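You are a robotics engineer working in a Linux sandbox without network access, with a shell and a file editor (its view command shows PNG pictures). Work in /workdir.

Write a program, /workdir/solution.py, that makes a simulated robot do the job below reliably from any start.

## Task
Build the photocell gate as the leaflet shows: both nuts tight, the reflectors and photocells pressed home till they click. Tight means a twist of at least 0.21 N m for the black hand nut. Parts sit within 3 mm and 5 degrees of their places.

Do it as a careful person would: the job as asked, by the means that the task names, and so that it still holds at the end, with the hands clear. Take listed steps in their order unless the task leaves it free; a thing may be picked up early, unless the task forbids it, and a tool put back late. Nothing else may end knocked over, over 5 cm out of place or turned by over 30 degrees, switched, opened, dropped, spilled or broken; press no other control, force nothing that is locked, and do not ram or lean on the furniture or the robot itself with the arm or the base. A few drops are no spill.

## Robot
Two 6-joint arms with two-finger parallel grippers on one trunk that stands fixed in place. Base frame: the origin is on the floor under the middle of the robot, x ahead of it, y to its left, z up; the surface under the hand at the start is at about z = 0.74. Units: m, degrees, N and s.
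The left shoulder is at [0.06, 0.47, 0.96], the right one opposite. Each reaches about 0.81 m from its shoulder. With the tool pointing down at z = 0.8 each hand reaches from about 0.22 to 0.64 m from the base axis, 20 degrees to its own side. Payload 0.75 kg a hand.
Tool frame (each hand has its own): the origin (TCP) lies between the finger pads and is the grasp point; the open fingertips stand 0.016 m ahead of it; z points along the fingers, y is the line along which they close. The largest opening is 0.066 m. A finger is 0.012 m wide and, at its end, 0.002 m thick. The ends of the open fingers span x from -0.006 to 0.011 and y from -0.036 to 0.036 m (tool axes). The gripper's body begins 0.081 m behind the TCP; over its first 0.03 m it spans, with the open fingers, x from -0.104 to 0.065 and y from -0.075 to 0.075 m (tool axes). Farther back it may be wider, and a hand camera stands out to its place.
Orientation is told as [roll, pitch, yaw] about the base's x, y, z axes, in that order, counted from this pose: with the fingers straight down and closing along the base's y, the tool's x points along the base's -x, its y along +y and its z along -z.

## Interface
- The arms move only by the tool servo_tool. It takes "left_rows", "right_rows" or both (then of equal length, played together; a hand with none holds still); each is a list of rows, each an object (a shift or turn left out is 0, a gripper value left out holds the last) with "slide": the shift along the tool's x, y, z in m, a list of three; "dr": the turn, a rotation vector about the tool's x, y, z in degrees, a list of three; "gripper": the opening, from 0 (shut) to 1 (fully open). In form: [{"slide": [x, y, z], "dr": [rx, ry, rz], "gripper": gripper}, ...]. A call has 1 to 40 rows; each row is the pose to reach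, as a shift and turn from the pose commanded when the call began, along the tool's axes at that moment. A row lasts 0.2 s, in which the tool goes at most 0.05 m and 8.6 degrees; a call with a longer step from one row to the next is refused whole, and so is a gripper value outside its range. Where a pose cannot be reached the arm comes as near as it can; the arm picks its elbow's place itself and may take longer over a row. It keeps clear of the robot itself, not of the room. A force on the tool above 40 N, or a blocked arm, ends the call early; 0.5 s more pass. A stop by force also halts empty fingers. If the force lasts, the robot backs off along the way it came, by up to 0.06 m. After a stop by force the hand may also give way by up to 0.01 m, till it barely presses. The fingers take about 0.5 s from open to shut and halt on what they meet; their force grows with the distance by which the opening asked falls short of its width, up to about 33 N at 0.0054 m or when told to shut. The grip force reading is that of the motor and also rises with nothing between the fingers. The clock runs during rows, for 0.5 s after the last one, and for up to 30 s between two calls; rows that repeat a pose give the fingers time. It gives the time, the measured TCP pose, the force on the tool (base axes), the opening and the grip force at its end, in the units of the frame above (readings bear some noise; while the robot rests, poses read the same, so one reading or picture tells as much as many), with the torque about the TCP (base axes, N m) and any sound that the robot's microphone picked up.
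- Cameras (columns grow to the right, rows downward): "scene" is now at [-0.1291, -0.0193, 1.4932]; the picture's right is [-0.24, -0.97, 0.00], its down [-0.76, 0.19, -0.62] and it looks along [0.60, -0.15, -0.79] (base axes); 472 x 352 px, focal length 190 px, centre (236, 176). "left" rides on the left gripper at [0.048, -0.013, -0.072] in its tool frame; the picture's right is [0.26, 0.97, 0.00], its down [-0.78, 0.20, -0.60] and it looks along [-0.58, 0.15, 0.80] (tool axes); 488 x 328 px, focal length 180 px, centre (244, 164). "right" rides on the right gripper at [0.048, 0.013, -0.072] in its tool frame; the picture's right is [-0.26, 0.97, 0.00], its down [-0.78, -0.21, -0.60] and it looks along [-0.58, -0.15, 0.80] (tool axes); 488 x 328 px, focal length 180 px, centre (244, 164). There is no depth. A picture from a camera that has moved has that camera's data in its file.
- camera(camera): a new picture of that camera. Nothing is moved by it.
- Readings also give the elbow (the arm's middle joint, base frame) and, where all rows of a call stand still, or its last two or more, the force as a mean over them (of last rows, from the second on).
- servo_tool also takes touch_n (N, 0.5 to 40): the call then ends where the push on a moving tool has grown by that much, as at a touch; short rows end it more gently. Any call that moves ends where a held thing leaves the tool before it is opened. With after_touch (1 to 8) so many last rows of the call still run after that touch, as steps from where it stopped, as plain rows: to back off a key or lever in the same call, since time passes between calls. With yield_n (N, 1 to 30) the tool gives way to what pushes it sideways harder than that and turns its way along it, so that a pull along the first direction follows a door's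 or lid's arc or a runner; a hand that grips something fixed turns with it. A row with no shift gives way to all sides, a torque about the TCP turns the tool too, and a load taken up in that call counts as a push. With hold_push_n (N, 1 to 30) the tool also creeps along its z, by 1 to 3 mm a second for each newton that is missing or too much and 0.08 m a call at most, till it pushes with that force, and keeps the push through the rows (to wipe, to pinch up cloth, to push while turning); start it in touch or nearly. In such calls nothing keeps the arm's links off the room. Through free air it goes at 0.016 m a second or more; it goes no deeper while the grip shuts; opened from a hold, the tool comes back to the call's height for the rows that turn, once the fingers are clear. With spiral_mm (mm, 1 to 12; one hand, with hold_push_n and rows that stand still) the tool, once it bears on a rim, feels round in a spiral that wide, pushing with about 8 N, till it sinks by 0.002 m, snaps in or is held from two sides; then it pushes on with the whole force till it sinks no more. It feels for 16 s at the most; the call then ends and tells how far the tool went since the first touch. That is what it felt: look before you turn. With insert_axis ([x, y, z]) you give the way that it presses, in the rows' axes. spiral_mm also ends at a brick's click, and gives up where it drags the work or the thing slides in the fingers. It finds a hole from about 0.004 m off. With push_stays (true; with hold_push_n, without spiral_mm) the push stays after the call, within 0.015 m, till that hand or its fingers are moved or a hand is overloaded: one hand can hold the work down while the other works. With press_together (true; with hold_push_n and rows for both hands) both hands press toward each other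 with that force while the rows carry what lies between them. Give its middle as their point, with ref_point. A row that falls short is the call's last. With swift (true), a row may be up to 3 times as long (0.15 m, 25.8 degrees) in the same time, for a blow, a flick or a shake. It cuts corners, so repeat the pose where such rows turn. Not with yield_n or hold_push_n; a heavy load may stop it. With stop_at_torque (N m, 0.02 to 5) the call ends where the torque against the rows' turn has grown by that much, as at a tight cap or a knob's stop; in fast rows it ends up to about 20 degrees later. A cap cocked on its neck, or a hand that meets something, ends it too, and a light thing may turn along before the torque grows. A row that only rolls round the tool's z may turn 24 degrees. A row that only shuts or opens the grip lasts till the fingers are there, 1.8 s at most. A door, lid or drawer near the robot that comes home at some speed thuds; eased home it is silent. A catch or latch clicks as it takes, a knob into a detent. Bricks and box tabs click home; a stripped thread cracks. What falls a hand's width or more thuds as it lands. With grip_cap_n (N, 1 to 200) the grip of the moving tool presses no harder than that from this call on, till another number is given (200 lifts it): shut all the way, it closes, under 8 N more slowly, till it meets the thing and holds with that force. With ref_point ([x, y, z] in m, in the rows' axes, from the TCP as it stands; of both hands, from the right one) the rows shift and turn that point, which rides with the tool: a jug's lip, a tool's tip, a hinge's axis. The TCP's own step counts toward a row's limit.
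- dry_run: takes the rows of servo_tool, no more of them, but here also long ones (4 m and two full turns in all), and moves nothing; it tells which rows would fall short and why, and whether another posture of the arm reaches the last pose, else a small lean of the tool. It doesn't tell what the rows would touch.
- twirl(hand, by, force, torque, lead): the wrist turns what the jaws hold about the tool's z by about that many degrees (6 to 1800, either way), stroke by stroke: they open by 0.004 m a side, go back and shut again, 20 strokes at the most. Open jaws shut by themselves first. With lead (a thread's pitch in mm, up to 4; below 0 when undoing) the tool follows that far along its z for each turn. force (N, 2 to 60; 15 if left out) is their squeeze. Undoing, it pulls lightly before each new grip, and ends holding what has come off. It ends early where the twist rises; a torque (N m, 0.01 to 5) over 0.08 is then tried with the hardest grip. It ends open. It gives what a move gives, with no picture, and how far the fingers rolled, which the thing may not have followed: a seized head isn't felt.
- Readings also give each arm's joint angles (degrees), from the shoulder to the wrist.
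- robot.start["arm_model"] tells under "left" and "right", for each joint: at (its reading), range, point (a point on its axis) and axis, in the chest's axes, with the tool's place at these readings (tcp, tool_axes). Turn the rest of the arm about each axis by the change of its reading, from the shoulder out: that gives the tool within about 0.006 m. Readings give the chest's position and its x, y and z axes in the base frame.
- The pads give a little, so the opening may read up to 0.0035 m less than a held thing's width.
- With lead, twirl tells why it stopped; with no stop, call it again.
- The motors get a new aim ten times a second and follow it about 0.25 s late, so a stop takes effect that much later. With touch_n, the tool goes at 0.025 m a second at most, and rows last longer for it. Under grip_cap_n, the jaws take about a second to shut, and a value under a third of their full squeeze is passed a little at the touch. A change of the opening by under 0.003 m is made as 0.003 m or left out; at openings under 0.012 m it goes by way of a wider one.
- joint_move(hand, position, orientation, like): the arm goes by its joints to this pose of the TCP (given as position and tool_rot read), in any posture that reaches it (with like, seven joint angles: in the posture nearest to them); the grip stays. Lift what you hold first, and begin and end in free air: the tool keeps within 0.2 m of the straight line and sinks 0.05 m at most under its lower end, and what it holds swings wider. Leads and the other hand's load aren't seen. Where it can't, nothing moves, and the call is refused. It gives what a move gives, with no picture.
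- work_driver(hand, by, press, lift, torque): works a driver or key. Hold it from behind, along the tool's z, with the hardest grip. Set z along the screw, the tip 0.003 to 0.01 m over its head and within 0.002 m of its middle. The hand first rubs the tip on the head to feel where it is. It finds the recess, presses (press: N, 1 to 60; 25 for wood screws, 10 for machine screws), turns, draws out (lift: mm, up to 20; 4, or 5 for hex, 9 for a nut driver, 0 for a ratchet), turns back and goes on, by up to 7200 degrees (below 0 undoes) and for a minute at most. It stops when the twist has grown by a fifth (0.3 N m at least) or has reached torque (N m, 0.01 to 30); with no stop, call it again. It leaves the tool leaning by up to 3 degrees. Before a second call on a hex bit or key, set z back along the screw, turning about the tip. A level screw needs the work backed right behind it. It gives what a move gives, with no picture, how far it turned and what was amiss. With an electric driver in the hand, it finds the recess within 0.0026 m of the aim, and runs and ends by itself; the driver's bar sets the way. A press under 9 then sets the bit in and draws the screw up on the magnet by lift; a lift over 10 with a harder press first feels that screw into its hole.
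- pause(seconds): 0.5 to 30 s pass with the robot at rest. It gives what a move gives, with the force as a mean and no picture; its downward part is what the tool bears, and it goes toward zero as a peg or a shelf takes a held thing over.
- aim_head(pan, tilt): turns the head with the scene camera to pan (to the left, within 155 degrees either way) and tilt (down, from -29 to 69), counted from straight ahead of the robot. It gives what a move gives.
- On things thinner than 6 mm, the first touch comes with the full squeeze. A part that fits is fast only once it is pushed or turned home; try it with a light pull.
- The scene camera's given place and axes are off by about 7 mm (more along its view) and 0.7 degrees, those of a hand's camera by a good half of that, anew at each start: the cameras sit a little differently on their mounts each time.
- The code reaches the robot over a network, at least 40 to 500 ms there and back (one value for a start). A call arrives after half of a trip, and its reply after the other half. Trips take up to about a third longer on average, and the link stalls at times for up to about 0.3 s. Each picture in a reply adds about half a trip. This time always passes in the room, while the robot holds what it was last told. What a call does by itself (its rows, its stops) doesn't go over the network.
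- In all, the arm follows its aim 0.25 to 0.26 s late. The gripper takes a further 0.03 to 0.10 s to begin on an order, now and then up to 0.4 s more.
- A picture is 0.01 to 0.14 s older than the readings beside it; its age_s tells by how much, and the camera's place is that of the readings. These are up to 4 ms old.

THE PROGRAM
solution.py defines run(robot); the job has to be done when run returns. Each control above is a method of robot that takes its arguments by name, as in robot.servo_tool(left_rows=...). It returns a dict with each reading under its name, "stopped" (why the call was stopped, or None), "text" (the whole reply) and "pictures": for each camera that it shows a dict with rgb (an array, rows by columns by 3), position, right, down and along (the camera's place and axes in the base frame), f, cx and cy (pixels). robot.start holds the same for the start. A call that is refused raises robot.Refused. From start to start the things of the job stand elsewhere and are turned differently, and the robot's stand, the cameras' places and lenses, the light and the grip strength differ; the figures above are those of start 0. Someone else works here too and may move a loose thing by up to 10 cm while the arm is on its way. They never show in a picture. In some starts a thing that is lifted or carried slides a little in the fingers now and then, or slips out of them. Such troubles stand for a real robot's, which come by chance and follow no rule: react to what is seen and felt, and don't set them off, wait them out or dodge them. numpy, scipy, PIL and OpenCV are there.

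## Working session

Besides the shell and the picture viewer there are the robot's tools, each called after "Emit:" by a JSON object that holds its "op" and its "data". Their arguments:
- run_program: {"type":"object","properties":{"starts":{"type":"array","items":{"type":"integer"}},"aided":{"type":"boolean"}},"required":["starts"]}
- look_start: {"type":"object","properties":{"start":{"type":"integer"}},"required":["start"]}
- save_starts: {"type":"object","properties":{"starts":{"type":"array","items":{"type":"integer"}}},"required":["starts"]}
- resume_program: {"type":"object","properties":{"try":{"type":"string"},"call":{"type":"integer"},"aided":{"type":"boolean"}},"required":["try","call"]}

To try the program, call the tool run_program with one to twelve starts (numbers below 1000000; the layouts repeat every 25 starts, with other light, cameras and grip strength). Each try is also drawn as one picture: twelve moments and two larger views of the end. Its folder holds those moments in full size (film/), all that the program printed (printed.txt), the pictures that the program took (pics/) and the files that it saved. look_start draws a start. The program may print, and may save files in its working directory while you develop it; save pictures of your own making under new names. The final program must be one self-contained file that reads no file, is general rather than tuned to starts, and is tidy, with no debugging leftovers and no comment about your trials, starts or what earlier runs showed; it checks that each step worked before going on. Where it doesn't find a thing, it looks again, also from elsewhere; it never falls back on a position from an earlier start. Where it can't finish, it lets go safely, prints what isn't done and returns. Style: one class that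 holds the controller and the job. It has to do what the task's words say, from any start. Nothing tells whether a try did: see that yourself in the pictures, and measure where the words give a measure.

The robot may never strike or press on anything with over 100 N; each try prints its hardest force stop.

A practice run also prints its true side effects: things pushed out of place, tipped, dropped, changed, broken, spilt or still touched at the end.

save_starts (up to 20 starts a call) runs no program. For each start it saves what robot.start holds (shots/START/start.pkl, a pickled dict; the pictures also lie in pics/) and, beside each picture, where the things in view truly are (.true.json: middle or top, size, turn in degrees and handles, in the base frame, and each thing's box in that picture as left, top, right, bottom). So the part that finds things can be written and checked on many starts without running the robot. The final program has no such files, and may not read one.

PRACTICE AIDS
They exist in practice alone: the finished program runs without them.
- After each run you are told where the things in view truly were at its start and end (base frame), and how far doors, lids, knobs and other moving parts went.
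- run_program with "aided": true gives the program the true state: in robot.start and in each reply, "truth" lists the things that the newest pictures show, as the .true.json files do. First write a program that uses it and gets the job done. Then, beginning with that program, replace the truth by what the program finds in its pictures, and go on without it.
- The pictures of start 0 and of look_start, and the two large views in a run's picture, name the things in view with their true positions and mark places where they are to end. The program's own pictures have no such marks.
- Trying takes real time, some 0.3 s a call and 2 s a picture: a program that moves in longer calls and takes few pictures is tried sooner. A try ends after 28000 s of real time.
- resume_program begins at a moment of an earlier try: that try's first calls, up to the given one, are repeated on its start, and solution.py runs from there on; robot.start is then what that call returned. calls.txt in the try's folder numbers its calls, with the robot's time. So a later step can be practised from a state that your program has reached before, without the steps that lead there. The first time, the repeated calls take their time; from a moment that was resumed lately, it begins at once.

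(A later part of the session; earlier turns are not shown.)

```bash
cd /workdir && cat src/a_geometry.py src/b_models.py src/b_parts.py src/b_vision.py
```

```text
"""Builds the photocell gate of the leaflet with two soft arms and their cameras.

One Kalman filter holds the arms' calibration and the poses of all things; every picture updates it by fitting
the edges of part models. The base is slid to where the left arm can work on it from straight above, parts out of
that arm's reach are passed over the table, and each part is fitted and checked in the leaflet's order.
Lengths are in metres and angles in degrees, except that part drawings are in millimetres and twists use radians.
"""
from contextlib import suppress
from functools import lru_cache
from heapq import heapify, heappop, heappush
from itertools import islice
from types import SimpleNamespace as Record

import cv2
import numpy as np
from scipy.spatial import ConvexHull, cKDTree
from scipy.spatial.transform import Rotation

MM = 1e-3
TABLE = 0.74
X, Y, Z = np.eye(3)


# ---------------------------------------------------------------- poses

def frame(place=(0, 0, 0), axes=np.eye(3)):
    pose = np.eye(4)
    pose[:3, :3], pose[:3, 3] = axes, place
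    return pose


def twist(vector):
    return frame(vector[:3], cv2.Rodrigues(np.array(vector[3:], float))[0])


def untwist(pose):
    return np.r_[pose[:3, 3], Rotation.from_matrix(pose[:3, :3]).as_rotvec()]


def turn(axis, degrees):
    return frame(axes=cv2.Rodrigues(axis * np.radians(degrees))[0])


def inverse(pose):
    return frame(-pose[:3, 3] @ pose[:3, :3], pose[:3, :3].T)


def apply(pose, points):
    return np.asarray(points) @ pose[:3, :3].T + pose[:3, 3]


def adjoint(pose):
    axes = pose[:3, :3]
    return np.block([[axes, np.cross(pose[:3, 3], axes.T).T], [np.zeros((3, 3)), axes]])


def norm(vectors):
    return np.linalg.norm(vectors, axis=-1)


def unit(vectors):
    return vectors / (norm(vectors)[..., None] + 1e-12)


def angle(a, b):
    return np.degrees(np.arccos(np.clip(unit(a) @ unit(b), -1, 1)))


def heading(vector):
    return np.degrees(np.arctan2(vector[1], vector[0]))


def wrap(degrees, period=360):
    return (degrees + period / 2) % period - period / 2


def grid(*ranges):
    return np.stack(np.meshgrid(*ranges, indexing="ij"), -1).reshape(-1, len(ranges))


def line(start, end, step=5 * MM):
    """Poses from start (left out) to end on a straight line."""
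    change = untwist(inverse(start) @ end)
    count = int(max(norm(change[:3]) / step, norm(change[3:]) / 0.08)) + 1
    return [start @ twist(change * (k + 1) / count) for k in range(count)]


def lifted(pose, height):
    return frame(Z * height) @ pose


# ---------------------------------------------------------------- the arms

HANDS = ("left", "right")
DOWN = turn(Y, 180)
SHOULDER = {"left": np.array([0.06, 0.47, 0.96]), "right": np.array([0.06, -0.47, 0.96])}
JOINT_SIGN = {"left": np.array([-1, 1, 1, -1, 1, -1]), "right": np.ones(6)}
UPPER_ARM, FOREARM, WRIST = np.array([0.05955, 0, 0.3]), 0.3, 0.1997
JOINT_LOW, JOINT_HIGH = np.array([-100, -40, 22, -120, 8, -170]), np.array([100, 70, 160, 120, 122, 170])
CAMERA = {hand: frame([0.048, 0.013 * side, -0.072], Rotation.from_matrix(np.transpose(
    [[-0.2565 * side, 0.9665, 0], [-0.7752, -0.2057 * side, -0.5973], [-0.5773, -0.1532 * side, 0.802]])).as_matrix())
    for hand, side in zip(HANDS, (-1, 1))}


def arm_links(hand, joints):
    """Frames of the upper arm, the forearm, the wrist's housing and the tool."""
    q = joints * JOINT_SIGN[hand]
    upper = frame(SHOULDER[hand]) @ turn(Z, q[0]) @ turn(Y, q[1])
    fore = upper @ frame(UPPER_ARM) @ turn(Y, q[2])
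    wrist = fore @ frame(Z * FOREARM) @ turn(Z, q[3])
    return upper, fore, wrist, wrist @ turn(Y, q[4]) @ turn(Z, q[5]) @ frame(Z * WRIST)


def forward(hand, joints):
    return arm_links(hand, joints)[-1]


def backward(hand, pose):
    """Joint angles for a tool pose, with the elbow up; the arm is fully stretched if the pose is too far."""
    wrist = pose[:3, 3] - pose[:3, 2] * WRIST - SHOULDER[hand]
    upper, span, bend = norm(UPPER_ARM), norm(wrist), np.degrees(np.arctan2(UPPER_ARM[0], UPPER_ARM[2]))
    at_shoulder, at_elbow = np.degrees(np.arccos(np.clip(
        [(upper ** 2 + span ** 2 - FOREARM ** 2) / (2 * upper * span),
         (upper ** 2 + FOREARM ** 2 - span ** 2) / (2 * upper * FOREARM)], -1, 1)))
    q = [heading(wrist), angle(wrist, Z) - at_shoulder - bend, 180 - at_elbow + bend]
    rest = (turn(Z, q[0]) @ turn(Y, q[1] + q[2]))[:3, :3].T @ pose[:3, :3]
    q += [heading(rest[:, 2]), angle(rest[:, 2], Z), heading([-rest[2, 0], rest[2, 1]])]
    return np.array(q) * JOINT_SIGN[hand]


def calibrated(hand, joints, errors):
    """True tool pose, given the errors of the joints (6), the arm's mount (6) and the tool (6 lasting, 6 local)."""
    mount = frame(SHOULDER[hand]) @ twist(errors[6:12]) @ frame(-SHOULDER[hand])
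    return mount @ forward(hand, joints + np.degrees(errors[:6])) @ twist(errors[12:18] + errors[18:])


# ---------------------------------------------------------------- part models

# Colours that a solid may have; one that is VAGUE only hides and blocks, as its edges are not known well.
RED, ORANGE, ORANGE_OR_PINK, GREEN, BLUE, GREY, BLACK, CHROME, VAGUE = range(9)
FAR = 0.04


def box(length, width, x=0, y=0):
    return np.array([[1, 1], [-1, 1], [-1, -1], [1, -1]]) * [length / 2, width / 2] + [x, y]


def disc(diameter, x=0, y=0, corners=24):
    around = np.arange(corners) * 2 * np.pi / corners
    return np.c_[np.cos(around), np.sin(around)] * diameter / 2 + [x, y]


def stack(outline, *levels):
    """Corners of a solid from an outline and pairs of height and scale."""
    return np.vstack([np.c_[outline * scale, np.full(len(outline), height)] for height, scale in levels])


def prism(outline, bottom, top):
    return stack(outline, (bottom, 1), (top, 1))


def model(solids, rims=(), step=2 * MM, rounded=False):
    """Edge samples and bounding planes of convex solids [(corners, colour)] with round or square marks on top."""
    samples, planes, corners = [], [], []

    def edge(start, end, face, other_face, crease, colour):
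        length = norm(end - start)
        count = max(1, round(length / step + 0.013))
        samples.extend(np.r_[start + (end - start) * (k + 0.5) / count, unit(end - start), face, other_face,
                             length / count, crease, colour] for k in range(count))

    for points, colour in solids:
        hull = ConvexHull(np.array(points) * MM)
        planes.append(np.unique(hull.equations.round(7), axis=0))
        corners.append(hull.points)
        for facet, neighbours in enumerate(hull.neighbors):
            for k, other in enumerate(neighbours):
                a, b = hull.equations[[facet, other], :3]
                if other > facet and a @ b < 0.9999 and colour != VAGUE:
                    edge(*hull.points[np.delete(hull.simplices[facet], k)], a, b, a @ b < 0.75 and not rounded, colour)
    for outline, height in rims:
        points = np.c_[outline, np.full(len(outline), height)] * MM
        for start, end in zip(points, np.roll(points, -1, 0)):
            edge(start, end, Z, np.cross(Z, unit(end - start)), 2, CHROME)
    samples = np.array(samples)
    points = np.vstack(corners)
    middles = np.array([c.mean(0) for c in corners])
    probes = np.vstack([points, samples[:, :3]])
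    return Record(points=samples[:, :3], along=samples[:, 3:6], face=samples[:, 6:9], other_face=samples[:, 9:12],
                  length=samples[:, 12], crease=samples[:, 13], colour=samples[:, 14].astype(int),
                  planes=np.array([np.resize(faces, (max(map(len, planes)), 4)) for faces in planes]),
                  corners=corners, middles=middles,
                  radii=np.array([norm(c - m).max() for c, m in zip(corners, middles)]),
                  middle=(points.min(0) + points.max(0)) / 2, half=np.ptp(points, axis=0) / 2,
                  radius=norm(np.ptp(points, axis=0)) / 2, hull=points[ConvexHull(points).vertices],
                  probes=probes[np.unique(np.round(probes / (6 * MM)), axis=0, return_index=True)[1]])


def gap(shape, pose, other, other_pose):
    """Roughly the distance between two models, up to FAR; below zero where they overlap."""
    least, between = FAR, inverse(other_pose) @ pose
    if norm(apply(between, shape.middle) - other.middle) < shape.radius + other.radius + FAR:
        for solid, points in ((other, apply(between, shape.probes)), (shape, apply(inverse(between), other.probes))):
            points = points[np.all(np.abs(points - solid.middle) < solid.half + FAR, 1)]
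            if len(points):
                least = min(least, (solid.planes[..., :3] @ points.T + solid.planes[..., 3:]).max(1).min())
    return least


def over_table(shape, pose):
    return apply(pose, shape.hull)[:, 2].min() - TABLE


POST_PLACES, PEG_PLACES, STAND_PLACES = (-108, 108), (-52, 0, 52), (-26, 26)
BLOCK_OUTLINE = np.array([[14, 14], [40, 6], [40, -6], [14, -14]])
POST = [(stack(box(1, 1), (0, 12), (4.5, 15), (113, 15), (114, 13)), GREY),
        (stack(disc(1, corners=12), (114, 8), (141, 8), (143.5, 6.3)), CHROME)]
STAND = [(prism(box(113, 32), 0, 4), BLACK)] + [(prism(box(23, 23, x), 4, 14), BLACK) for x in STAND_PLACES]
MODELS = {
    "base": model([(prism(box(270, 79.6), 0.5, 11.5), BLUE)]
                  + [(prism(box(30, 30, x), 11.5, 37), GREY) for x in POST_PLACES]
                  + [(prism(disc(7, x, corners=12), 11.5, 19.5), CHROME) for x in PEG_PLACES],
                  [(box(18, 18, x), 37) for x in POST_PLACES]
                  + [(disc(8, x, y, 12), 12) for x in POST_PLACES for y in (-28, 28)]),
    "reflector": model([(prism(disc(29.7), 0.7, 13.9), RED)], rounded=True),
    "post": model(POST),
    "block": model([(prism(np.vstack([BLOCK_OUTLINE, -BLOCK_OUTLINE]), 0, 30), GREEN)], [(box(16.8, 16.8), 30)]),
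    "bar": model([(prism(box(252, 31.8), 0.5, 14.5), GREY)],
                 [(disc(8.6, x, corners=12), 14.5) for x in POST_PLACES] + [(disc(18.3, x), 14.5) for x in PEG_PLACES]),
    "nut": model([(prism(disc(30.8), 0.8, 15.6), BLACK)], [(disc(13.7), 17)]),
    "photocell": model([(prism(disc(16.7), 0.5, 19.5), ORANGE_OR_PINK), (prism(disc(17.8), 19.5, 64), CHROME),
                        (prism(disc(25), 40, 44), VAGUE), (prism(disc(12.5), 64, 72), CHROME),
                        (stack(disc(1), (72, 15.5), (79.7, 15.5), (85, 12.8)), CHROME)]),
    "rack": model([(prism(box(160, 36), 0, 43), BLACK), (prism(box(198, 24), 0, 3.5), BLACK)],
                  [(disc(20, x), 43) for x in PEG_PLACES]),
    "stand": model(STAND + [(points + [x, 0, 5], colour) for points, colour in POST for x in STAND_PLACES]),
    "empty stand": model(STAND),
    "gate": model([(prism(box(270, 80), 0, 68), BLUE), (prism(box(252, 32), 68, 160), GREY)], step=6 * MM),
    "leaflet": model([([[x, y, z] for x in (-210, 210) for y, z in ((0, 1), (133, 265), (134, 264), (1, 0))], GREY)], step=8 * MM),
}
FINGER_SOLIDS = [np.array([[8.8, 0, 16.3], [-1.2, 0, 16.1], [8.8, 1, 16.3], [-1.2, 1, 16.1], [20.3, 5, -40], [20.8, 24, -39],
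                           [-21, 0, -52], [-19, 25, -58], [20.3, 6, -60], [20.3, 25, -60]]),
                 np.array([[x, y, z] for y in (5, 26) for x, z in
                           ((21, -38), (26, -43.5), (28, -49.5), (26, -56.5), (21, -85), (-26, -85), (-22, -52))])]
FINGER = model([(points, BLACK) for points in FINGER_SOLIDS])
FINGER_CORNERS = np.array([[8.4, 0.63, 17.7], [-1.24, 0.02, 16.09], [20.72, 28.04, -43.75], [-24.53, 6.52, -48.38]]) * MM
WIDEST, FINGERTIP_RANGE = 66, 0.11


@lru_cache(None)
def gripper(hand, opening):
    """A hand's model for an opening in millimetres: fingers, camera, rail, wrist and the bracket behind it."""
    fingers = [(points + [0, opening / 2, 0]) * [1, side, 1] for points in FINGER_SOLIDS for side in (1, -1)]
    camera = [[x, y * np.sign(CAMERA[hand][1, 3]), z] for y in (2, 27)
              for x, z in ((52, -67), (66, -80), (56, -95), (20, -105), (20, -90), (40, -77))]
    body = [prism(box(48, 152), -108, -81), prism(box(64, 64), -235, -108), prism(box(85, 52, -62), -150, -103)]
    return model([(points, BLACK) for points in fingers + [camera] + body], step=6 * MM)


# ---------------------------------------------------------------- pictures

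def ramp(values, low, high):
    return np.clip((values - low) / (high - low), 0, 1)


def project(view, points):
    return view.focal * points[..., :2] / np.maximum(points[..., 2:], 3 * MM) + view.centre


def inside(view, pixels, margin=3):
    return np.all((pixels > margin) & (pixels < view.size - 1 - margin), -1)


def pixel_values(layers, layer, pixels):
    columns, rows = np.moveaxis((pixels + 0.5).astype(int), -1, 0)
    return layers[layer, rows.clip(0, layers.shape[1] - 1), columns.clip(0, layers.shape[2] - 1)]


def silhouette(view, shape, pose):
    mask = np.zeros(view.size[::-1], np.uint8)
    for corners in shape.corners:
        points = apply(pose, corners)
        if points[:, 2].max() > 0.01:
            cv2.fillConvexPoly(mask, cv2.convexHull(project(view, points).round().astype(np.int32)), 1)
    return mask


def grown(mask, pixels):
    return cv2.dilate(mask.astype(np.uint8), np.ones((2 * pixels + 1, 2 * pixels + 1))) > 0


def describe(view, rgb, on_table):
    """Adds colour and edge layers to a view. Colours are told relative to the table, whatever the light."""
    tone = np.log(cv2.GaussianBlur(rgb, (0, 0), 0.8) + 8)
    chosen = tone[on_table] if on_table.sum() > 500 else tone.reshape(-1, 3)
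    chosen = chosen[chosen.sum(1) >= np.percentile(chosen.sum(1), 30)]
    yellowness = chosen[:, 1] - chosen[:, 2]
    table = np.median(chosen[yellowness >= np.median(yellowness)], 0)
    tone -= table
    redness, blueness, light = tone[..., 0] - tone[..., 1], tone[..., 2] - tone[..., 1], tone.mean(2)
    around = cv2.morphologyEx(np.minimum(light, 0), cv2.MORPH_CLOSE, np.ones((41, 41)))
    warm, green = ramp(redness, 0.12, 0.28), ramp(-redness, 0.2, 0.3) * ramp(-blueness, -0.1, 0)
    yellow = ramp(-blueness / np.maximum(redness, 0.1), 0.08, 0.22)
    blue = ramp(blueness, 0.22, 0.3) * ramp(-light, 0.05, 0.25)
    plain = (1 - warm) * (1 - green) * (1 - blue)
    view.colours = np.array([warm * (1 - yellow), warm * yellow, warm * np.maximum(yellow, ramp(-redness, -0.7, -0.5)), green, blue,
                             plain * ramp(blueness, 0.04, 0.1) * ramp(light, -0.95, -0.65),
                             plain * ramp(-light + 0.5 * np.maximum(around, -0.8), 0.4, 0.7), 0 * light])
    view.table = (np.abs(redness) < 0.06) & (np.abs(blueness) < 0.06) & (light > -0.9)
    view.contrasts = cv2.transform(rgb / np.exp(table), np.array([[0.33, 0.33, 0.33], [1.2, -1.2, 0], [0, -1.5, 1.5]]))
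    smooth = cv2.GaussianBlur(view.contrasts, (0, 0), 1.3)
    across, down = (cv2.Sobel(smooth, cv2.CV_32F, dx, 1 - dx) / (smooth[..., :1] + 0.3) / 8 for dx in (1, 0))
    view.edges = np.array([np.tanh(norm(across * float(np.cos(a)) + down * float(np.sin(a))) / 0.06)
                           for a in np.arange(8) * np.pi / 8])


def hidden(points, blockers):
    """Tells which points (camera frame) lie behind one of the blockers: (model, pose, margin)."""
    found = np.zeros(len(points), bool)
    rays, reach = unit(points), norm(points)
    for shape, pose, margin in blockers:
        middles = apply(pose, shape.middles)
        ahead = rays @ middles.T
        near = (np.sum(middles ** 2, 1) - ahead ** 2 < (shape.radii + 2 * MM) ** 2) & (ahead - shape.radii < reach[:, None])
        which, solid = np.nonzero(near)
        if len(which):
            planes = shape.planes[solid]
            slope = np.einsum("ijk,ik->ij", planes[..., :3], points[which] @ pose[:3, :3])
            crossing = -(planes @ inverse(pose)[:, 3] - margin) / np.where(np.abs(slope) < 1e-12, 1e-12, slope)
            entry, leaving = np.where(slope < 0, crossing, 0).max(1), np.where(slope < 0, 1, crossing).min(1)
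            found[which[entry < np.minimum(leaving, 1)]] = True
    return found


def outline(view, shape, pose, blockers):
    """The edges of a model that a camera sees: points, pixels, outward normals and weights."""
    to_eye = unit(inverse(pose)[:3, 3] - shape.points)
    a, b = np.sum(shape.face * to_eye, 1), np.sum(shape.other_face * to_eye, 1)
    rim = shape.crease == 2
    index = np.flatnonzero(np.where(rim, a > 0.2, (a * b < 0) | ((shape.crease == 1) & (a > 0.2) & (b > 0.2))))
    outward = shape.face[index] + shape.other_face[index]
    points = apply(pose, shape.points[index])
    pixels = project(view, points)
    tangent = (project(view, points + 1e-4 * shape.along[index] @ pose[:3, :3].T) - pixels) / 1e-4
    normals = unit(tangent[:, ::-1] * [1, -1])
    normals *= np.sign(np.sum(normals * (project(view, points + 1e-4 * outward @ pose[:3, :3].T) - pixels), 1))[:, None]
    contour = (a * b < 0)[index] & ~rim[index]
    weights = np.minimum(norm(tangent) * shape.length[index] / 3, 1) * np.where(contour | rim[index], 1, 0.4)
    own = ~hidden(points + 0.3 * MM * outward @ pose[:3, :3].T, [(shape, pose, 0)])
    seen = own & (points[:, 2] > 0.02) & inside(view, pixels)
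    seen[seen] = ~hidden(points[seen], blockers)
    return Record(index=index[seen], points=points[seen], pixels=pixels[seen], normals=normals[seen], weights=weights[seen],
                  colours=np.where(contour, shape.colour[index], CHROME)[seen],
                  share=weights[seen].sum() / (weights[own].sum() + 1e-9))


def edge_motion(view, edges):
    """Pixels by which each edge sample moves along its normal for a twist in the camera's frame."""
    points, normals = edges.points, edges.normals
    slide = view.focal * np.c_[normals, -np.sum(normals * points[:, :2], 1) / points[:, 2]] / points[:, 2:]
    return np.c_[slide, np.cross(points, slide)]


def doubt(view, edges, covariance):
    """Pixels by which the edges may be off."""
    motion = edge_motion(view, edges)
    return np.sqrt(np.average(np.sum(motion @ covariance * motion, 1), weights=edges.weights))


def search(view, edges, covariance, random):
    """The twist, drawn from a covariance, that lays the edges best on the picture, and its score."""
    take = random.choice(len(edges.weights), 110, p=edges.weights / edges.weights.sum())
    points, normals, colours = edges.points[take], edges.normals[take], edges.colours[take]
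    direction = np.round(np.arctan2(normals[:, 1], normals[:, 0]) * 8 / np.pi).astype(int) % 8
    values, vectors = np.linalg.eigh(covariance)
    root, spread = vectors * np.sqrt(np.maximum(values, 0)), doubt(view, edges, covariance)
    best, scale, count = np.zeros(6), 1.2, int(np.clip(15 * spread ** 2, 200, 2500))
    while True:
        draws = best + np.vstack([np.zeros(6), scale * random.normal(size=(count, 6)) @ root.T])
        turned = np.cross(draws[:, None, 3:], points) + draws[:, None, :3]
        pixels = project(view, points + turned)
        gap = normals * np.clip(0.25 * scale * spread, 1.8, 4)
        scores = (pixel_values(view.edges, direction, pixels) + pixel_values(view.colours, colours, pixels - gap)
                  - pixel_values(view.colours, colours, pixels + gap))
        clear = pixel_values(view.clear[None], 0, pixels) | (points[:, 2] < FINGERTIP_RANGE)
        scores = np.where(clear & inside(view, pixels, 0), scores, 0.3).mean(1)
        best, scale, count = draws[scores.argmax()], scale * 0.35, 200
        if scale * spread < 0.7:
            return best, scores.max()


def edge_offsets(view, pixels, normals, reach):
    """Distance along each normal to the likeliest edge, and that edge's strength."""
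    steps = np.arange(-reach - 2, reach + 2.01, 0.5)
    places = (pixels[:, None] + normals[:, None] * steps[:, None]).astype(np.float32)
    profile = cv2.remap(view.contrasts, places, None, cv2.INTER_LINEAR, borderMode=cv2.BORDER_REPLICATE)
    change, steps = norm(profile[:, 4:] - profile[:, :-4]), steps[3:-3]
    middle = change[:, 1:-1]
    peaks = (middle >= change[:, :-2]) & (middle > change[:, 2:])
    scores = peaks * middle / (middle + 0.15) * np.exp(-0.5 * (steps / reach) ** 2)
    best = scores.argmax(1)
    before, at, after = (change[np.arange(len(best)), best + k] for k in range(3))
    offsets = steps[best] + 0.25 * (before - after) / np.minimum(before - 2 * at + after, -1e-6)
    return np.clip(offsets, -reach, reach), at * (scores.max(1) > 0)


def measure(view, edges, reach):
    """What the picture says about a model's twist (information matrix and vector), and how well the model fits."""
    offsets, strength = edge_offsets(view, edges.pixels, edges.normals, reach)
    weights = edges.weights * strength ** 2 / (strength ** 2 + 0.1 ** 2) / (1 + (3 * offsets / reach) ** 2)
    weights *= 5 / (1 + weights.sum() / 80)
    motion = np.c_[edge_motion(view, edges), np.ones(len(offsets))]
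    matrix, vector = motion.T @ (motion * weights[:, None]), motion.T @ (weights * offsets)
    blur = matrix[:6, 6] / (matrix[6, 6] + 1 / 0.25 ** 2)
    coloured = edges.weights * (edges.colours != CHROME)
    fill = pixel_values(view.colours, edges.colours, edges.pixels - 2 * edges.normals)
    unknown = 0.5 + 0.12 * (edges.weights.sum() - coloured.sum())
    return Record(matrix=matrix[:6, :6] - np.outer(blur, matrix[6, :6]), vector=vector[:6] - blur * vector[6],
                  match=np.average(ramp(strength, 0.03, 0.09) * ramp(-np.abs(offsets), -1.4, -0.7), weights=edges.weights),
                  fill=(coloured @ fill + unknown / 2) / (coloured.sum() + unknown), size=edges.weights.sum(), share=edges.share)


def find_eye(hand, picture, opening):
    """The hand camera's pose on the gripper, from the outline of the open fingers."""
    view = Record(focal=picture["f"], centre=np.array([picture["cx"], picture["cy"]]) - 0.5)
    view.contrasts = picture["rgb"].astype(np.float32) / 250
    tip, far_tip, knee, heel = FINGER_CORNERS + Y * opening / 2
    lines = [(tip, far_tip, knee, np.linspace(0.2, 0.8, 6)), (tip, knee, heel, np.linspace(0.04, 0.85, 24)),
             (far_tip, heel, knee, np.linspace(0.04, 0.85, 24))]
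    marks = np.array([np.array([a + (b - a) * t, b - a, a - c]) * [1, side, 1]
                      for side in (1, -1) for a, b, c, parts in lines for t in parts])

    def edges_from(eye):
        points, along, outward = apply(inverse(eye), marks[:, 0]), marks[:, 1] @ eye[:3, :3], marks[:, 2] @ eye[:3, :3]
        pixels = project(view, points)
        normals = unit((project(view, points + MM * along) - pixels)[:, ::-1] * [1, -1])
        normals *= np.sign(np.sum(normals * (project(view, points + MM * outward) - pixels), 1))[:, None]
        return Record(points=points, pixels=pixels, normals=normals)

    edges, shifts = edges_from(CAMERA[hand]), grid(*[np.arange(-12, 12.1, 1.2) * MM] * 3)
    tone = cv2.GaussianBlur(np.log(view.contrasts.mean(2) + 0.04), (0, 0), 2.5)
    places = project(view, edges.points - shifts[:, None]).astype(np.float32)
    rise = sum(cv2.remap(cv2.Sobel(tone, cv2.CV_32F, 1 - k, k) / 8, places, None, cv2.INTER_LINEAR) * edges.normals[:, k]
               for k in (0, 1))
    error = np.r_[shifts[np.tanh(rise / 0.1).mean(1).argmax()], 0, 0, 0]
    prior = np.diag(np.repeat([4 * MM, 0.005], 3) ** -2.0)
    for reach in (5, 4, 3, 2, 2, 2):
        edges = edges_from(CAMERA[hand] @ twist(error))
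        offsets, strength = edge_offsets(view, edges.pixels, edges.normals, reach)
        motion, weights = -edge_motion(view, edges), 4 * ramp(strength, 0.03, 0.28) / (1 + (3 * offsets / reach) ** 2)
        error += np.linalg.solve(prior + motion.T @ (motion * weights[:, None]), motion.T @ (weights * offsets) - prior @ error)
    return CAMERA[hand] @ twist(error)
```

```bash
cd /workdir && cat src/c_filter.py
```

```text
# ---------------------------------------------------------------- the job

DEG = np.pi / 180
ARM_DOUBT = np.r_[[2 * DEG] * 6, [5 * MM] * 3, 0.5 * DEG, 0.5 * DEG, 0, [0.7 * MM] * 3, [0.3 * DEG] * 3]
LOCAL_DOUBT = np.repeat([0.5 * MM, 0.15 * DEG], 3)
SCENE_DOUBT = np.repeat([7 * MM, 0.7 * DEG], 3)
UPRIGHT, ON_SIDE = np.eye(4), turn(X, 90)
# For each kind: how many there are, the colour that shows it, where that colour lies on it, the least and the most
# of it (square millimetres), and its resting poses with the turn after which they repeat.
KINDS = {
    "leaflet": Record(count=1, colour=GREY, spot=(0, 35, 70), area=(8000, 2e5), rests=[(UPRIGHT, 360)]),
    "base": Record(count=1, colour=BLUE, spot=(0, 0, 12), area=(3000, 35000), rests=[(UPRIGHT, 180)]),
    "stand": Record(count=1, colour=BLACK, spot=(0, 0, 5), area=(800, 6000), rests=[(UPRIGHT, 180)]),
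    "rack": Record(count=1, colour=BLACK, spot=(0, 0, 22), area=(2500, 16000), rests=[(UPRIGHT, 180)]),
    "bar": Record(count=1, colour=GREY, spot=(0, 0, 8), area=(1500, 16000), rests=[(UPRIGHT, 180), (ON_SIDE, 180)]),
    "block": Record(count=2, colour=GREEN, spot=(0, 0, 15), area=(400, 5500), rests=[(UPRIGHT, 180), (ON_SIDE, 180)]),
    "reflector": Record(count=3, colour=RED, spot=(0, 0, 7), area=(200, 1600), rests=[(UPRIGHT, 0), (ON_SIDE, 180)]),
    "photocell": Record(count=3, colour=ORANGE, spot=(0, 0, 8), area=(30, 700), rests=[(UPRIGHT, 0), (ON_SIDE, 360)]),
    "nut": Record(count=2, colour=BLACK, spot=(0, 0, 8), area=(250, 1800), rests=[(UPRIGHT, 0), (ON_SIDE, 180)]),
    "post": Record(count=2, colour=GREY, spot=(0, 0, 56), area=(500, 3500), rests=[(ON_SIDE, 360), (UPRIGHT, 90)]),
}
FIXED = ("leaflet", "rack", "stand")
# For each kind, in millimetres: its width between the fingers, the turn after which it looks the same, the heights
# at which it is gripped, the leans of the hand with which it can be fitted, the height of its seat on the base, how
# far it goes on from where it first touches, and how much of that shows that it has found its way.
HANDLING = {
    "reflector": Record(width=30, period=15, heights=(10.5, 13), leans=(0,), seat=14, depth=6, sure=3.5),
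    "post": Record(width=15, period=90, heights=(85, 100), leans=(0, -10, -20, -30), seat=13.7, depth=24, sure=8),
    "block": Record(width=28, period=180, heights=(25,), leans=(0, -10, -20), seat=38, depth=89, sure=8),
    "bar": Record(width=32, period=180, heights=(10.5, 13, 15.8), leans=(0, -10, -20, -30), seat=127, depth=30, sure=17),
    "nut": Record(width=30, period=15, heights=(11.5, 14), leans=(0,), seat=142, depth=15, sure=4),
    "photocell": Record(width=18, period=15, heights=(57,), leans=(0,), seat=101.5, depth=40, sure=8),
    "base": Record(width=30, period=90, heights=(26,)),
}
STEPS = [(kind, place) for kind, places in (
    ("reflector", PEG_PLACES), ("post", POST_PLACES), ("block", POST_PLACES), ("bar", (0,)), ("nut", POST_PLACES),
    ("photocell", PEG_PLACES)) for place in places]
CLICKING = ("reflector", "photocell")
# Where a part is tried in turn if it does not go on, along and across the base.
SHIFTS = [0.85 * MM * np.sqrt(k) * np.array([np.cos(2.4 * k), np.sin(2.4 * k)]) for k in (0, 0, *range(2, 16))]
# Parts that hide their places from the camera, and from how far aside (tool axes) those places are first looked at.
LOOK_FROM = {"bar": (0.06, -0.035, 0), "nut": (-0.03, 0, 0), "block": (0, 0, 0)}
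PAD = np.array([3, 0, 10]) * MM
# How a thing may sit in the fingers after a grip, and how it may slide there later, with the odds against that.
GRIP_DOUBT = np.array([1.2 * MM, 0.4 * MM, 1.5 * MM, 1 * DEG, 0.8 * DEG, 0.6 * DEG])
SLIPS = [(odds, swing, np.array([slide * MM, 0.1 * MM, slide * MM, roll * DEG, sway * DEG, 0.1 * DEG]))
         for odds, swing, slide, roll, sway in [(0, 0, 0.4, 0.3, 0.5), (5, 0, 3, 1, 5), (10, 0, 8, 1.5, 12)]
         + [(16, swing, 6, 1.5, 12) for swing in (-30, 30, -60, 60, -90, 90)]]
PLAY, HOVER = 14, 0.045
FULL_GRIP, LIGHT_GRIP = 200, 12
# Twists in N m beyond the wrist's friction: what is aimed at, and the least that counts as tight with a margin.
TWIST, LEAST_TWIST = 0.34, 0.28
STROKE = 160
TABLE_POINTS = ((0.32, 0.05), (0.58, 0.05), (0.66, 0.3), (0.36, 0.3), (0.72, 0.2), (0.4, 0.5), (0.62, 0.48), (0.25, 0.2))
HANDOVER = np.array([0.29, -0.01])
PARK = {"left": frame([0.3, 0.45, 1.03]) @ DOWN, "right": frame([0.3, -0.45, 1.03]) @ DOWN}
SAG = np.array([0, -1.05, -0.55, 0, 0, 0])
FRICTION = np.array([0.25, 0.65, 0.45, 0.12, 0.05, 0.25])
STIFFNESS = np.array([3.3, 3.3, 3.3, 0.9, 0.9, 0.21])
LEAST_STEP = np.array([0.05, 0.1, 0.1, 0.04, 0.04, 0.3])
JOINT_SPARE = np.array([3, 0.6, 6, 8, 4, 14])


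class Setback(Exception):
    """A step did not work out and has to be begun again."""


def doubts(slide, rise, tilt, spin):
    """Standard deviations of a pose, from millimetres and degrees."""
    return np.r_[np.array([slide, slide, rise]) * MM, np.array([tilt, tilt, spin]) * DEG]


def on_table(kind, pose):
    return lifted(pose, 0.5 * MM - over_table(MODELS[kind], pose))


def seat_pose(kind, place):
    return frame(np.array([place, 0, HANDLING[kind].seat]) * MM) @ turn(Z, 90 * (kind == "block"))


@lru_cache(None)
def grasp_set(kind, purpose):
    """Tool poses in a part's frame, to fit it, to move it, or (given a place along it) to tow it."""
    handling, towing = HANDLING[kind], purpose in POST_PLACES
    leans = handling.leans if purpose == "fit" else range(-50, 1, 5) if towing else range(-180, 180, 5)
    rolls = (0, -7, 7, -14, 14) if towing and kind == "bar" else (0,)
    asides = (0, 3, 6) if purpose == "move" else (-PAD[0] / MM,) if kind == "nut" else (0,)
    choices = grid(handling.heights, range(0, 360, handling.period), leans, rolls, asides)
    poses = [frame(np.array([purpose if towing else 0, 0, height]) * MM) @ turn(Z, spin) @ turn(X, roll) @ turn(Y, lean)
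             @ DOWN @ frame(-PAD - X * aside * MM) for height, spin, lean, roll, aside in choices]
    return Record(poses=np.array(poses), roll=0.3 if towing else 0.14,
                  costs=np.minimum(np.abs(choices[:, 0] - handling.heights[0]) / 4, 1.5) + np.abs(choices[:, 3]) / 7 + choices[:, 4] / 2)


def towed(start, end, pull, shares):
    """Poses of a long thing after shares of a straight pull at a place along it: it trails like a cart."""
    hitch, trail = apply(start, X * end), wrap(heading(start[:3, 0] * end) - heading(pull))
    swings = 2 * np.degrees(np.arctan(np.tan(trail * DEG / 2) * np.exp(-np.array(shares) * norm(pull) / 0.23))) - trail
    return [frame(hitch + np.r_[pull, 0] * share) @ turn(Z, swing) @ frame(-hitch) @ start
            for share, swing in zip(shares, swings)]


class GateBuilder:
    def __init__(self, robot):
        self.robot, self.reading = robot, robot.start
        self.random = np.random.default_rng(0)
        self.eye = {hand: find_eye(hand, robot.start["pictures"][hand], self.opening(hand)) for hand in HANDS}
        self.errors = {"left": np.zeros(24), "right": np.zeros(24), "scene": np.zeros(6)}
        self.rows = {"left": slice(0, 24), "right": slice(24, 48), "scene": slice(48, 54)}
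        self.covariance = np.diag(np.r_[ARM_DOUBT, LOCAL_DOUBT, ARM_DOUBT, LOCAL_DOUBT, SCENE_DOUBT] ** 2)
        self.last_look = {hand: self.tool(hand) for hand in HANDS}
        self.things, self.table_edge, self.last_seen, self.not_found = [], None, [], []
        self.aim = {hand: self.joints(hand) + SAG for hand in HANDS}
        self.aim_known, self.sounds = dict.fromkeys(HANDS, False), ""

    # ------------------------------------------------------------ what is known

    def opening(self, hand):
        return self.reading[hand + "_gripper_width"]

    def joints(self, hand):
        axes = Rotation.from_euler("xyz", self.reading[hand + "_tool_rot"], degrees=True).as_matrix()
        return backward(hand, frame(self.reading[hand + "_position"], axes) @ DOWN)

    def tool(self, hand):
        return calibrated(hand, self.joints(hand), self.errors[hand])

    def pose(self, thing):
        if thing.parent is None:
            return thing.local
        return (self.tool(thing.parent) if thing.parent in HANDS else self.pose(thing.parent)) @ thing.local

    def middle(self, thing):
        return apply(self.pose(thing), thing.shape.middle)

    def all_of(self, kind):
        return [thing for thing in self.things if thing.kind == kind]

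    @property
    def base(self):
        return self.all_of("base")[0]

    def fitted(self, kind, place):
        return next((thing for thing in self.all_of(kind) if thing.seat == place), None)

    def missing(self):
        return [kind for kind in HANDLING if sum(thing.trust > 0 for thing in self.all_of(kind)) < KINDS[kind].count]

    def add(self, kind, parent, local, spread):
        used = [thing.rows.start for thing in self.things]
        first = next(row for row in range(self.rows["scene"].stop, 10 ** 4, 6) if row not in used)
        self.covariance = np.pad(self.covariance, (0, max(0, first + 6 - len(self.covariance))))
        thing = Record(rows=slice(first, first + 6), kind=kind, shape=MODELS[kind], trust=1, fit=None, seat=None)
        self.things.append(thing)
        self.attach(thing, parent, local, spread)
        return thing

    def forget(self, thing):
        self.last_seen.append(self.middle(thing))
        self.things = [other for other in self.things if other is not thing and other.parent is not thing]

    def knows(self, thing):
        return any(other is thing for other in self.things)

    def attach(self, thing, parent, local, spread):
        """Lets a thing go with a hand, with the base or with the table (None) from now on."""
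        thing.parent, thing.local = parent, local
        self.covariance[thing.rows] = self.covariance[:, thing.rows] = 0
        self.loosen(thing, spread)

    @staticmethod
    def slack(thing, spread):
        """A thing's covariance for doubts in its parent's axes, about the finger pads or else its own origin."""
        lever = adjoint(inverse(thing.local) @ frame(PAD if thing.parent in HANDS else thing.local[:3, 3]))
        return lever * spread ** 2 @ lever.T

    def loosen(self, thing, spread):
        self.covariance[thing.rows, thing.rows] += self.slack(thing, spread)

    def correct(self, change):
        self.errors = {name: errors + change[self.rows[name]] for name, errors in self.errors.items()}
        for thing in self.things:
            thing.local = thing.local @ twist(change[thing.rows])

    def off_table(self, points):
        """How far points lie outside the table's edge (below zero: inside)."""
        return (points[..., :2] @ self.table_edge[:, :2].T + self.table_edge[:, 2]).max(-1)

    # ------------------------------------------------------------ seeing

    def camera_pose(self, view, errors=None):
        errors = self.errors[view.camera] if errors is None else errors
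        if view.camera == "scene":
            return view.given @ twist(errors)
        return calibrated(view.camera, view.joints, errors) @ self.eye[view.camera]

    def fingers(self, opening):
        return [np.diag([1, side, 1, 1]) @ frame(Y * opening / 2) for side in (1, -1)]

    def take_view(self, camera):
        picture = self.robot.camera(camera=camera)["pictures"][camera]
        axes = Rotation.from_matrix(np.c_[picture["right"], picture["down"], picture["along"]]).as_matrix()
        view = Record(camera=camera, focal=picture["f"], centre=np.array([picture["cx"], picture["cy"]]) - 0.5,
                      size=np.array(picture["rgb"].shape[1::-1]), given=frame(picture["position"], axes), fingers=[])
        if camera in HANDS:
            view.joints = backward(camera, view.given @ inverse(CAMERA[camera]))
            view.fingers = [(FINGER, inverse(self.eye[camera]) @ pose, MM) for pose in self.fingers(self.opening(camera))]
            self.forget_local_error(camera)
        view.clear = ~grown(sum((silhouette(view, FINGER, pose) for _, pose, _ in view.fingers), np.zeros(view.size[::-1])), 2)
        ground = self.ground(view)
        near = np.all(np.abs(ground[..., :2] - [0.5, 0]) < [0.25, 0.45], -1)
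        describe(view, picture["rgb"].astype(np.float32), near & view.clear)
        if self.table_edge is None:
            solid = cv2.morphologyEx(view.table.astype(np.uint8), cv2.MORPH_OPEN, np.ones((5, 5)))
            labels = cv2.connectedComponents(solid)[1]
            top = labels == np.bincount(labels[near & (solid > 0)]).argmax()
            self.table_edge = ConvexHull(cv2.approxPolyDP(cv2.convexHull(np.float32(ground[top, :2])), 0.02, True)[:, 0]).equations
        return view

    def forget_local_error(self, hand):
        """What the calibration leaves unexplained holds only near the pose where it was seen."""
        moved = untwist(inverse(self.last_look[hand]) @ self.tool(hand))
        kept = 0.9 * np.exp(-norm(moved[:3]) / 0.12 - norm(moved[3:]) / 0.7)
        rows = slice(self.rows[hand].stop - 6, self.rows[hand].stop)
        self.errors[hand][18:] *= kept
        self.covariance[rows] *= kept
        self.covariance[:, rows] *= kept
        self.covariance[rows, rows] += np.diag(LOCAL_DOUBT ** 2) * (1 - kept ** 2)
        self.last_look[hand] = self.tool(hand)

    def ground(self, view, pixels=None, height=TABLE):
        """Where the rays through pixels (all, if left out) meet a level plane."""
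        if pixels is None:
            pixels = np.dstack(np.meshgrid(*map(np.arange, view.size)))
        camera = self.camera_pose(view)
        rays = (pixels - view.centre) / view.focal @ camera[:3, :2].T + camera[:3, 2]
        return camera[:3, 3] + rays * (height - camera[2, 3]) / np.minimum(rays[..., 2:], -1e-3)

    def placed(self, view):
        """Every thing's pose in the camera's frame."""
        to_camera = inverse(self.camera_pose(view))
        return [inverse(self.eye[view.camera]) @ thing.local if thing.parent == view.camera else to_camera @ self.pose(thing)
                for thing in self.things]

    def blockers(self, view, thing, poses):
        return view.fingers + [(other.shape, at, 0.5 * MM) for other, at in zip(self.things, poses) if other is not thing]

    def outlines(self, view, things):
        """For those of the things that show: the thing, its pose in the camera's frame and its edges."""
        poses, found = self.placed(view), []
        for thing, pose in zip(self.things, poses):
            if any(thing is other for other in things):
                edges = outline(view, thing.shape, pose, self.blockers(view, thing, poses))
                if edges.weights.sum() > 3:
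                    found.append((thing, pose, edges))
        return found

    def lever(self, view, thing, pose):
        """How a thing's twist in the camera's frame depends on the filter's state."""
        lever = np.zeros((6, len(self.covariance)))
        lever[:, thing.rows] = adjoint(pose)
        if thing.parent != view.camera:
            lever[:, self.rows[view.camera]] = -view.lever
            if thing.parent is not None:
                lever[:, thing.parent.rows] = adjoint(pose @ inverse(thing.local))
        return lever

    def refine(self, view, shape, pose, covariance, blockers, tries=1):
        """Fits one model alone, with its doubt given as a twist in the camera's frame. Gives the best fit, if any."""
        first, fits = outline(view, shape, pose, blockers), []
        for _ in range(tries if first.weights.sum() > 3 else 0):
            change = search(view, first, covariance, self.random)[0]
            for reach in (3, 2, 2):
                edges = outline(view, shape, twist(change) @ pose, blockers)
                if edges.weights.sum() < 3:
                    break
                fit = measure(view, edges, reach)
                pull = np.linalg.solve(np.eye(6) + fit.matrix @ covariance, fit.vector + fit.matrix @ change)
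                change = covariance @ pull
            else:
                fit.pose, fit.score = twist(change) @ pose, fit.size * (fit.match + 0.3 * fit.fill - 0.5) - 0.2 * pull @ change
                fits.append(fit)
        return max(fits, key=lambda fit: fit.score, default=None)

    def follow_load(self, view, thing):
        """Finds how the held thing sits in the fingers. The farther it has slid, the more doubt is left."""
        blockers, to_camera, found = self.blockers(view, thing, self.placed(view)), inverse(self.eye[view.camera]), []
        for odds, swing, slip in SLIPS:
            if not any(fit.match > 0.8 - 0.01 * odds for _, fit, _ in found):
                pose = to_camera @ frame(PAD) @ turn(Y, swing) @ frame(-PAD) @ thing.local
                spread = self.covariance[thing.rows, thing.rows] + self.slack(thing, slip)
                fit = self.refine(view, thing.shape, pose, adjoint(pose) @ spread @ adjoint(pose).T, blockers, 10)
                found += [(fit.score - odds, fit, spread)] if self.fits(fit) else []
        if found:
            _, fit, self.covariance[thing.rows, thing.rows] = max(found, key=lambda item: item[0])
            thing.local = self.eye[view.camera] @ fit.pose

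    def fit_things(self, view, things):
        """Moves the filter's state so that the things fit the picture. Gives the new covariance."""
        total = np.zeros(len(self.covariance))
        shown = self.outlines(view, things)
        standing = sorted((item for item in shown if item[0].parent != view.camera), key=lambda item: -item[2].weights.sum())
        if standing:
            lever = self.lever(view, *standing[0][:2])
            spread = lever @ self.covariance @ lever.T
            edges = Record(**{name: np.concatenate([getattr(item[2], name) for item in standing])
                              for name in ("points", "normals", "weights", "colours")})
            if doubt(view, edges, spread) > 1.5:
                total = self.covariance @ lever.T @ np.linalg.solve(spread, search(view, edges, spread, self.random)[0])
                self.correct(total)
                shown = self.outlines(view, things)
        for thing, pose, edges in (item for item in shown if item[0].parent != view.camera):
            spread = adjoint(pose) @ self.covariance[thing.rows, thing.rows] @ adjoint(pose).T
            unsure = doubt(view, edges, spread) > 1.5 and edges.weights.sum() > 8 and thing.kind not in FIXED
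            fit = unsure and self.refine(view, thing.shape, pose, spread, self.blockers(view, thing, self.placed(view)), 3)
            if fit:
                change = np.zeros(len(total))
                change[thing.rows] = untwist(inverse(pose) @ fit.pose)
                self.correct(change)
                total = total + change
        covariance = self.covariance
        for reach in (5, 3, 2, 2):
            levers, matrix, vector = [], [], []
            for thing, pose, edges in self.outlines(view, things):
                thing.fit, lever = measure(view, edges, reach), self.lever(view, thing, pose)
                levers.append(lever)
                matrix.append(thing.fit.matrix @ lever)
                vector.append(thing.fit.vector + matrix[-1] @ total)
            if levers:
                spread, matrix = self.covariance @ np.vstack(levers).T, np.vstack(matrix)
                gain = spread @ np.linalg.inv(np.eye(len(matrix)) + matrix @ spread)
                change = gain @ np.concatenate(vector) - total
                self.correct(change)
                total, covariance = total + change, self.covariance - gain @ (matrix @ self.covariance)
        return (covariance + covariance.T) / 2

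    def track(self, view):
        """Updates the filter from a picture, leaving out things that are not where they were."""
        camera = self.camera_pose(view)
        view.lever = np.transpose([untwist(inverse(camera) @ self.camera_pose(view, self.errors[view.camera] + 1e-6 * step)) / 1e-6
                                   for step in np.eye(len(self.errors[view.camera]))])
        for thing in self.things:
            thing.fit = None
            if thing.parent is None and thing.kind not in FIXED + ("base",):
                self.loosen(thing, doubts(0.15, 0, 0, 0.1))
            elif thing.parent == view.camera:
                self.follow_load(view, thing)
        things = [thing for thing in self.things if thing.kind != "leaflet"
                  and (thing.parent not in HANDS or thing.parent == view.camera)]
        errors, poses = self.errors, [thing.local for thing in self.things]
        while True:
            covariance = self.fit_things(view, things)
            good = [thing for thing in things if self.fits(thing.fit)]
            if not any(thing.fit and not self.fits(thing.fit) for thing in things):
                break
            self.errors, things = errors, good
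            for thing, pose in zip(self.things, poses):
                thing.local = pose
        self.covariance = covariance
        for thing in self.things:
            if thing.fit and thing.fit.share > 0.5 and thing.fit.size > 10 and thing.seat is None and thing.parent not in HANDS:
                gone = thing.fit.fill < 0.15 and thing.fit.match < 0.35
                thing.trust = min(thing.trust + (1 if self.fits(thing.fit) else -2 if gone else -1), 3)

    @staticmethod
    def fits(fit):
        return fit is not None and fit.match > 0.45 and fit.fill > 0.25

    def detect(self, view, kind):
        """Looks for things of a kind in those parts of the picture that nothing known explains."""
        wanted, to_camera, found = KINDS[kind], inverse(self.camera_pose(view)), False
        count, labels, stats, centres = cv2.connectedComponentsWithStats(np.uint8(view.free & (view.colours[wanted.colour] > 0.5)))
        for label in 1 + np.argsort(-stats[1:, 4])[:8]:
            sure = [thing for thing in self.all_of(kind) if thing.seat is not None or thing.parent in HANDS
                    or (wanted.count == 1 or kind == "post") and thing.trust > 0 and (not thing.fit or self.fits(thing.fit))]
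            if len(sure) >= wanted.count:
                break
            blob = (labels == label) & view.free
            blur = apply(to_camera, self.ground(view, centres[label]))[2] / view.focal / MM
            if blob.sum() >= 8 and wanted.area[0] < blob.sum() * blur ** 2 < wanted.area[1]:
                pose = self.explain(view, kind, blob, wanted.rests if blur < 3.5 or kind == "post" else wanted.rests[:1])
                if pose is not None:
                    self.admit(kind, pose, doubts(2 + 2 * blur, 0.3, 0.1, 3))
                    self.account_for(view, MODELS[kind], to_camera @ pose)
                    found = True
        return found

    @staticmethod
    def account_for(view, shape, pose):
        view.free &= ~grown(silhouette(view, shape, pose), 6 if shape is MODELS["leaflet"] else 2)
        view.known.append((shape, pose, 0.5 * MM))

    def explain(self, view, kind, blob, rests):
        """The resting pose of a kind of thing that explains a patch of its colour, if there is one."""
        shape, to_camera, blockers = MODELS[kind], inverse(self.camera_pose(view)), view.fingers + view.known
        pixels, guesses = np.argwhere(blob)[:, ::-1], []
        for rest, period in rests:
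            spot = apply(on_table(kind, rest), np.array(KINDS[kind].spot) * MM)
            points = self.ground(view, pixels, spot[2])
            middle, long = points.mean(0), norm((rest[:3, :3] @ shape.half)[:2]) > 0.05
            if long:
                axis = np.linalg.eigh(np.cov(points[:, :2].T))[1][:, 1]
                yaws = heading(axis) - (90 if kind == "post" else 0) + np.arange(0, period, 180)
            else:
                yaws = np.arange(0, max(period, 1), 20)
            for yaw in yaws:
                pose = frame(middle) @ turn(Z, yaw) @ frame(-spot) @ on_table(kind, rest)
                lever = adjoint(to_camera @ frame(middle) @ turn(Z, yaw))
                spread = lever * doubts(0.2 * shape.radius / MM if long else 4, 0.5, 0.3, 8 * (period > 0)) ** 2 @ lever.T
                edges = outline(view, shape, to_camera @ pose, blockers)
                if edges.weights.sum() > 5:
                    change, score = search(view, edges, spread, self.random)
                    guesses.append((score + 0.2 * (rest is UPRIGHT), twist(change) @ to_camera @ pose, spread / 9, rest))
        best, chosen = 0, None
        for _, pose, spread, rest in sorted(guesses, key=lambda guess: -guess[0])[:3]:
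            fit = self.refine(view, shape, pose, spread, blockers)
            if fit and fit.match > (0.55 if rest is UPRIGHT else 0.7) and fit.fill > 0.4 and fit.share > 0.4:
                pose = fit.pose
                covered = grown(silhouette(view, shape, pose), 1)[blob].mean()
                score = fit.match + 0.5 * fit.fill + covered + 0.12 * (rest is UPRIGHT)
                if covered > 0.6 and score > best and all(gap(shape, pose, *known[:2]) > -5 * MM for known in view.known):
                    best, chosen = score, self.rested(kind, inverse(to_camera) @ pose)
        return chosen

    @staticmethod
    def rested(kind, pose):
        """A pose laid exactly on the table, with the axis that is nearest to upright made so."""
        axes = np.vstack([pose[:3, :3].T, -pose[:3, :3].T])
        up = axes[axes[:, 2].argmax()]
        middle = apply(pose, MODELS[kind].middle)
        return on_table(kind, frame(middle) @ turn(unit(np.cross(up, Z)), angle(up, Z)) @ frame(-middle) @ pose)

    def admit(self, kind, pose, spread):
        """Enters a thing that was found, in place of the one that it most likely is."""
        middle = apply(pose, MODELS[kind].middle)
        same = [thing for thing in self.all_of(kind) if KINDS[kind].count == 1
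                or thing.parent is None and norm(self.middle(thing) - middle) < 0.02]
        if kind == "stand":
            for thing in same:
                self.forget(thing)
            stand = self.add(kind, None, pose, spread)
            stand.shape = MODELS["empty stand"]
            for x in STAND_PLACES:
                self.add("post", stand, frame((x * MM, 0, 5 * MM)), doubts(0.4, 0.3, 0.5, 1.5))
        elif same:
            flipped = kind == "base" and same[0].local[:3, 0] @ pose[:3, 0] < 0
            self.attach(same[0], None, pose @ turn(Z, 180 * flipped), spread)
            same[0].trust, same[0].fit = 1, None
        else:
            self.add(kind, None, pose, spread)

    def look(self, camera):
        """Takes a picture, updates what is known, and finds things that are new or have moved."""
        view = self.take_view(camera)
        self.track(view)
        view.free, view.known = view.clear & (self.off_table(self.ground(view)) < -5 * MM), []
        for thing, pose in zip(self.things, self.placed(view)):
            if thing.parent is not None or not thing.fit or self.fits(thing.fit) or thing.trust > 1 and thing.kind in FIXED:
                self.account_for(view, thing.shape, pose)
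        found = [self.detect(view, kind) for kind in KINDS if kind != ("post" if camera == "scene" else "leaflet")]
        for thing in self.things:
            refuted = thing.trust < 0 or thing.trust == 0 and thing.kind not in self.missing()
            if refuted and (self.is_loose(thing) or getattr(thing.parent, "kind", None) == "base"):
                self.forget(thing)
        if any(found):
            trusts = [thing.trust for thing in self.things]
            self.track(view)
            for thing, trust in zip(self.things, trusts):
                thing.trust = trust
        return view
```

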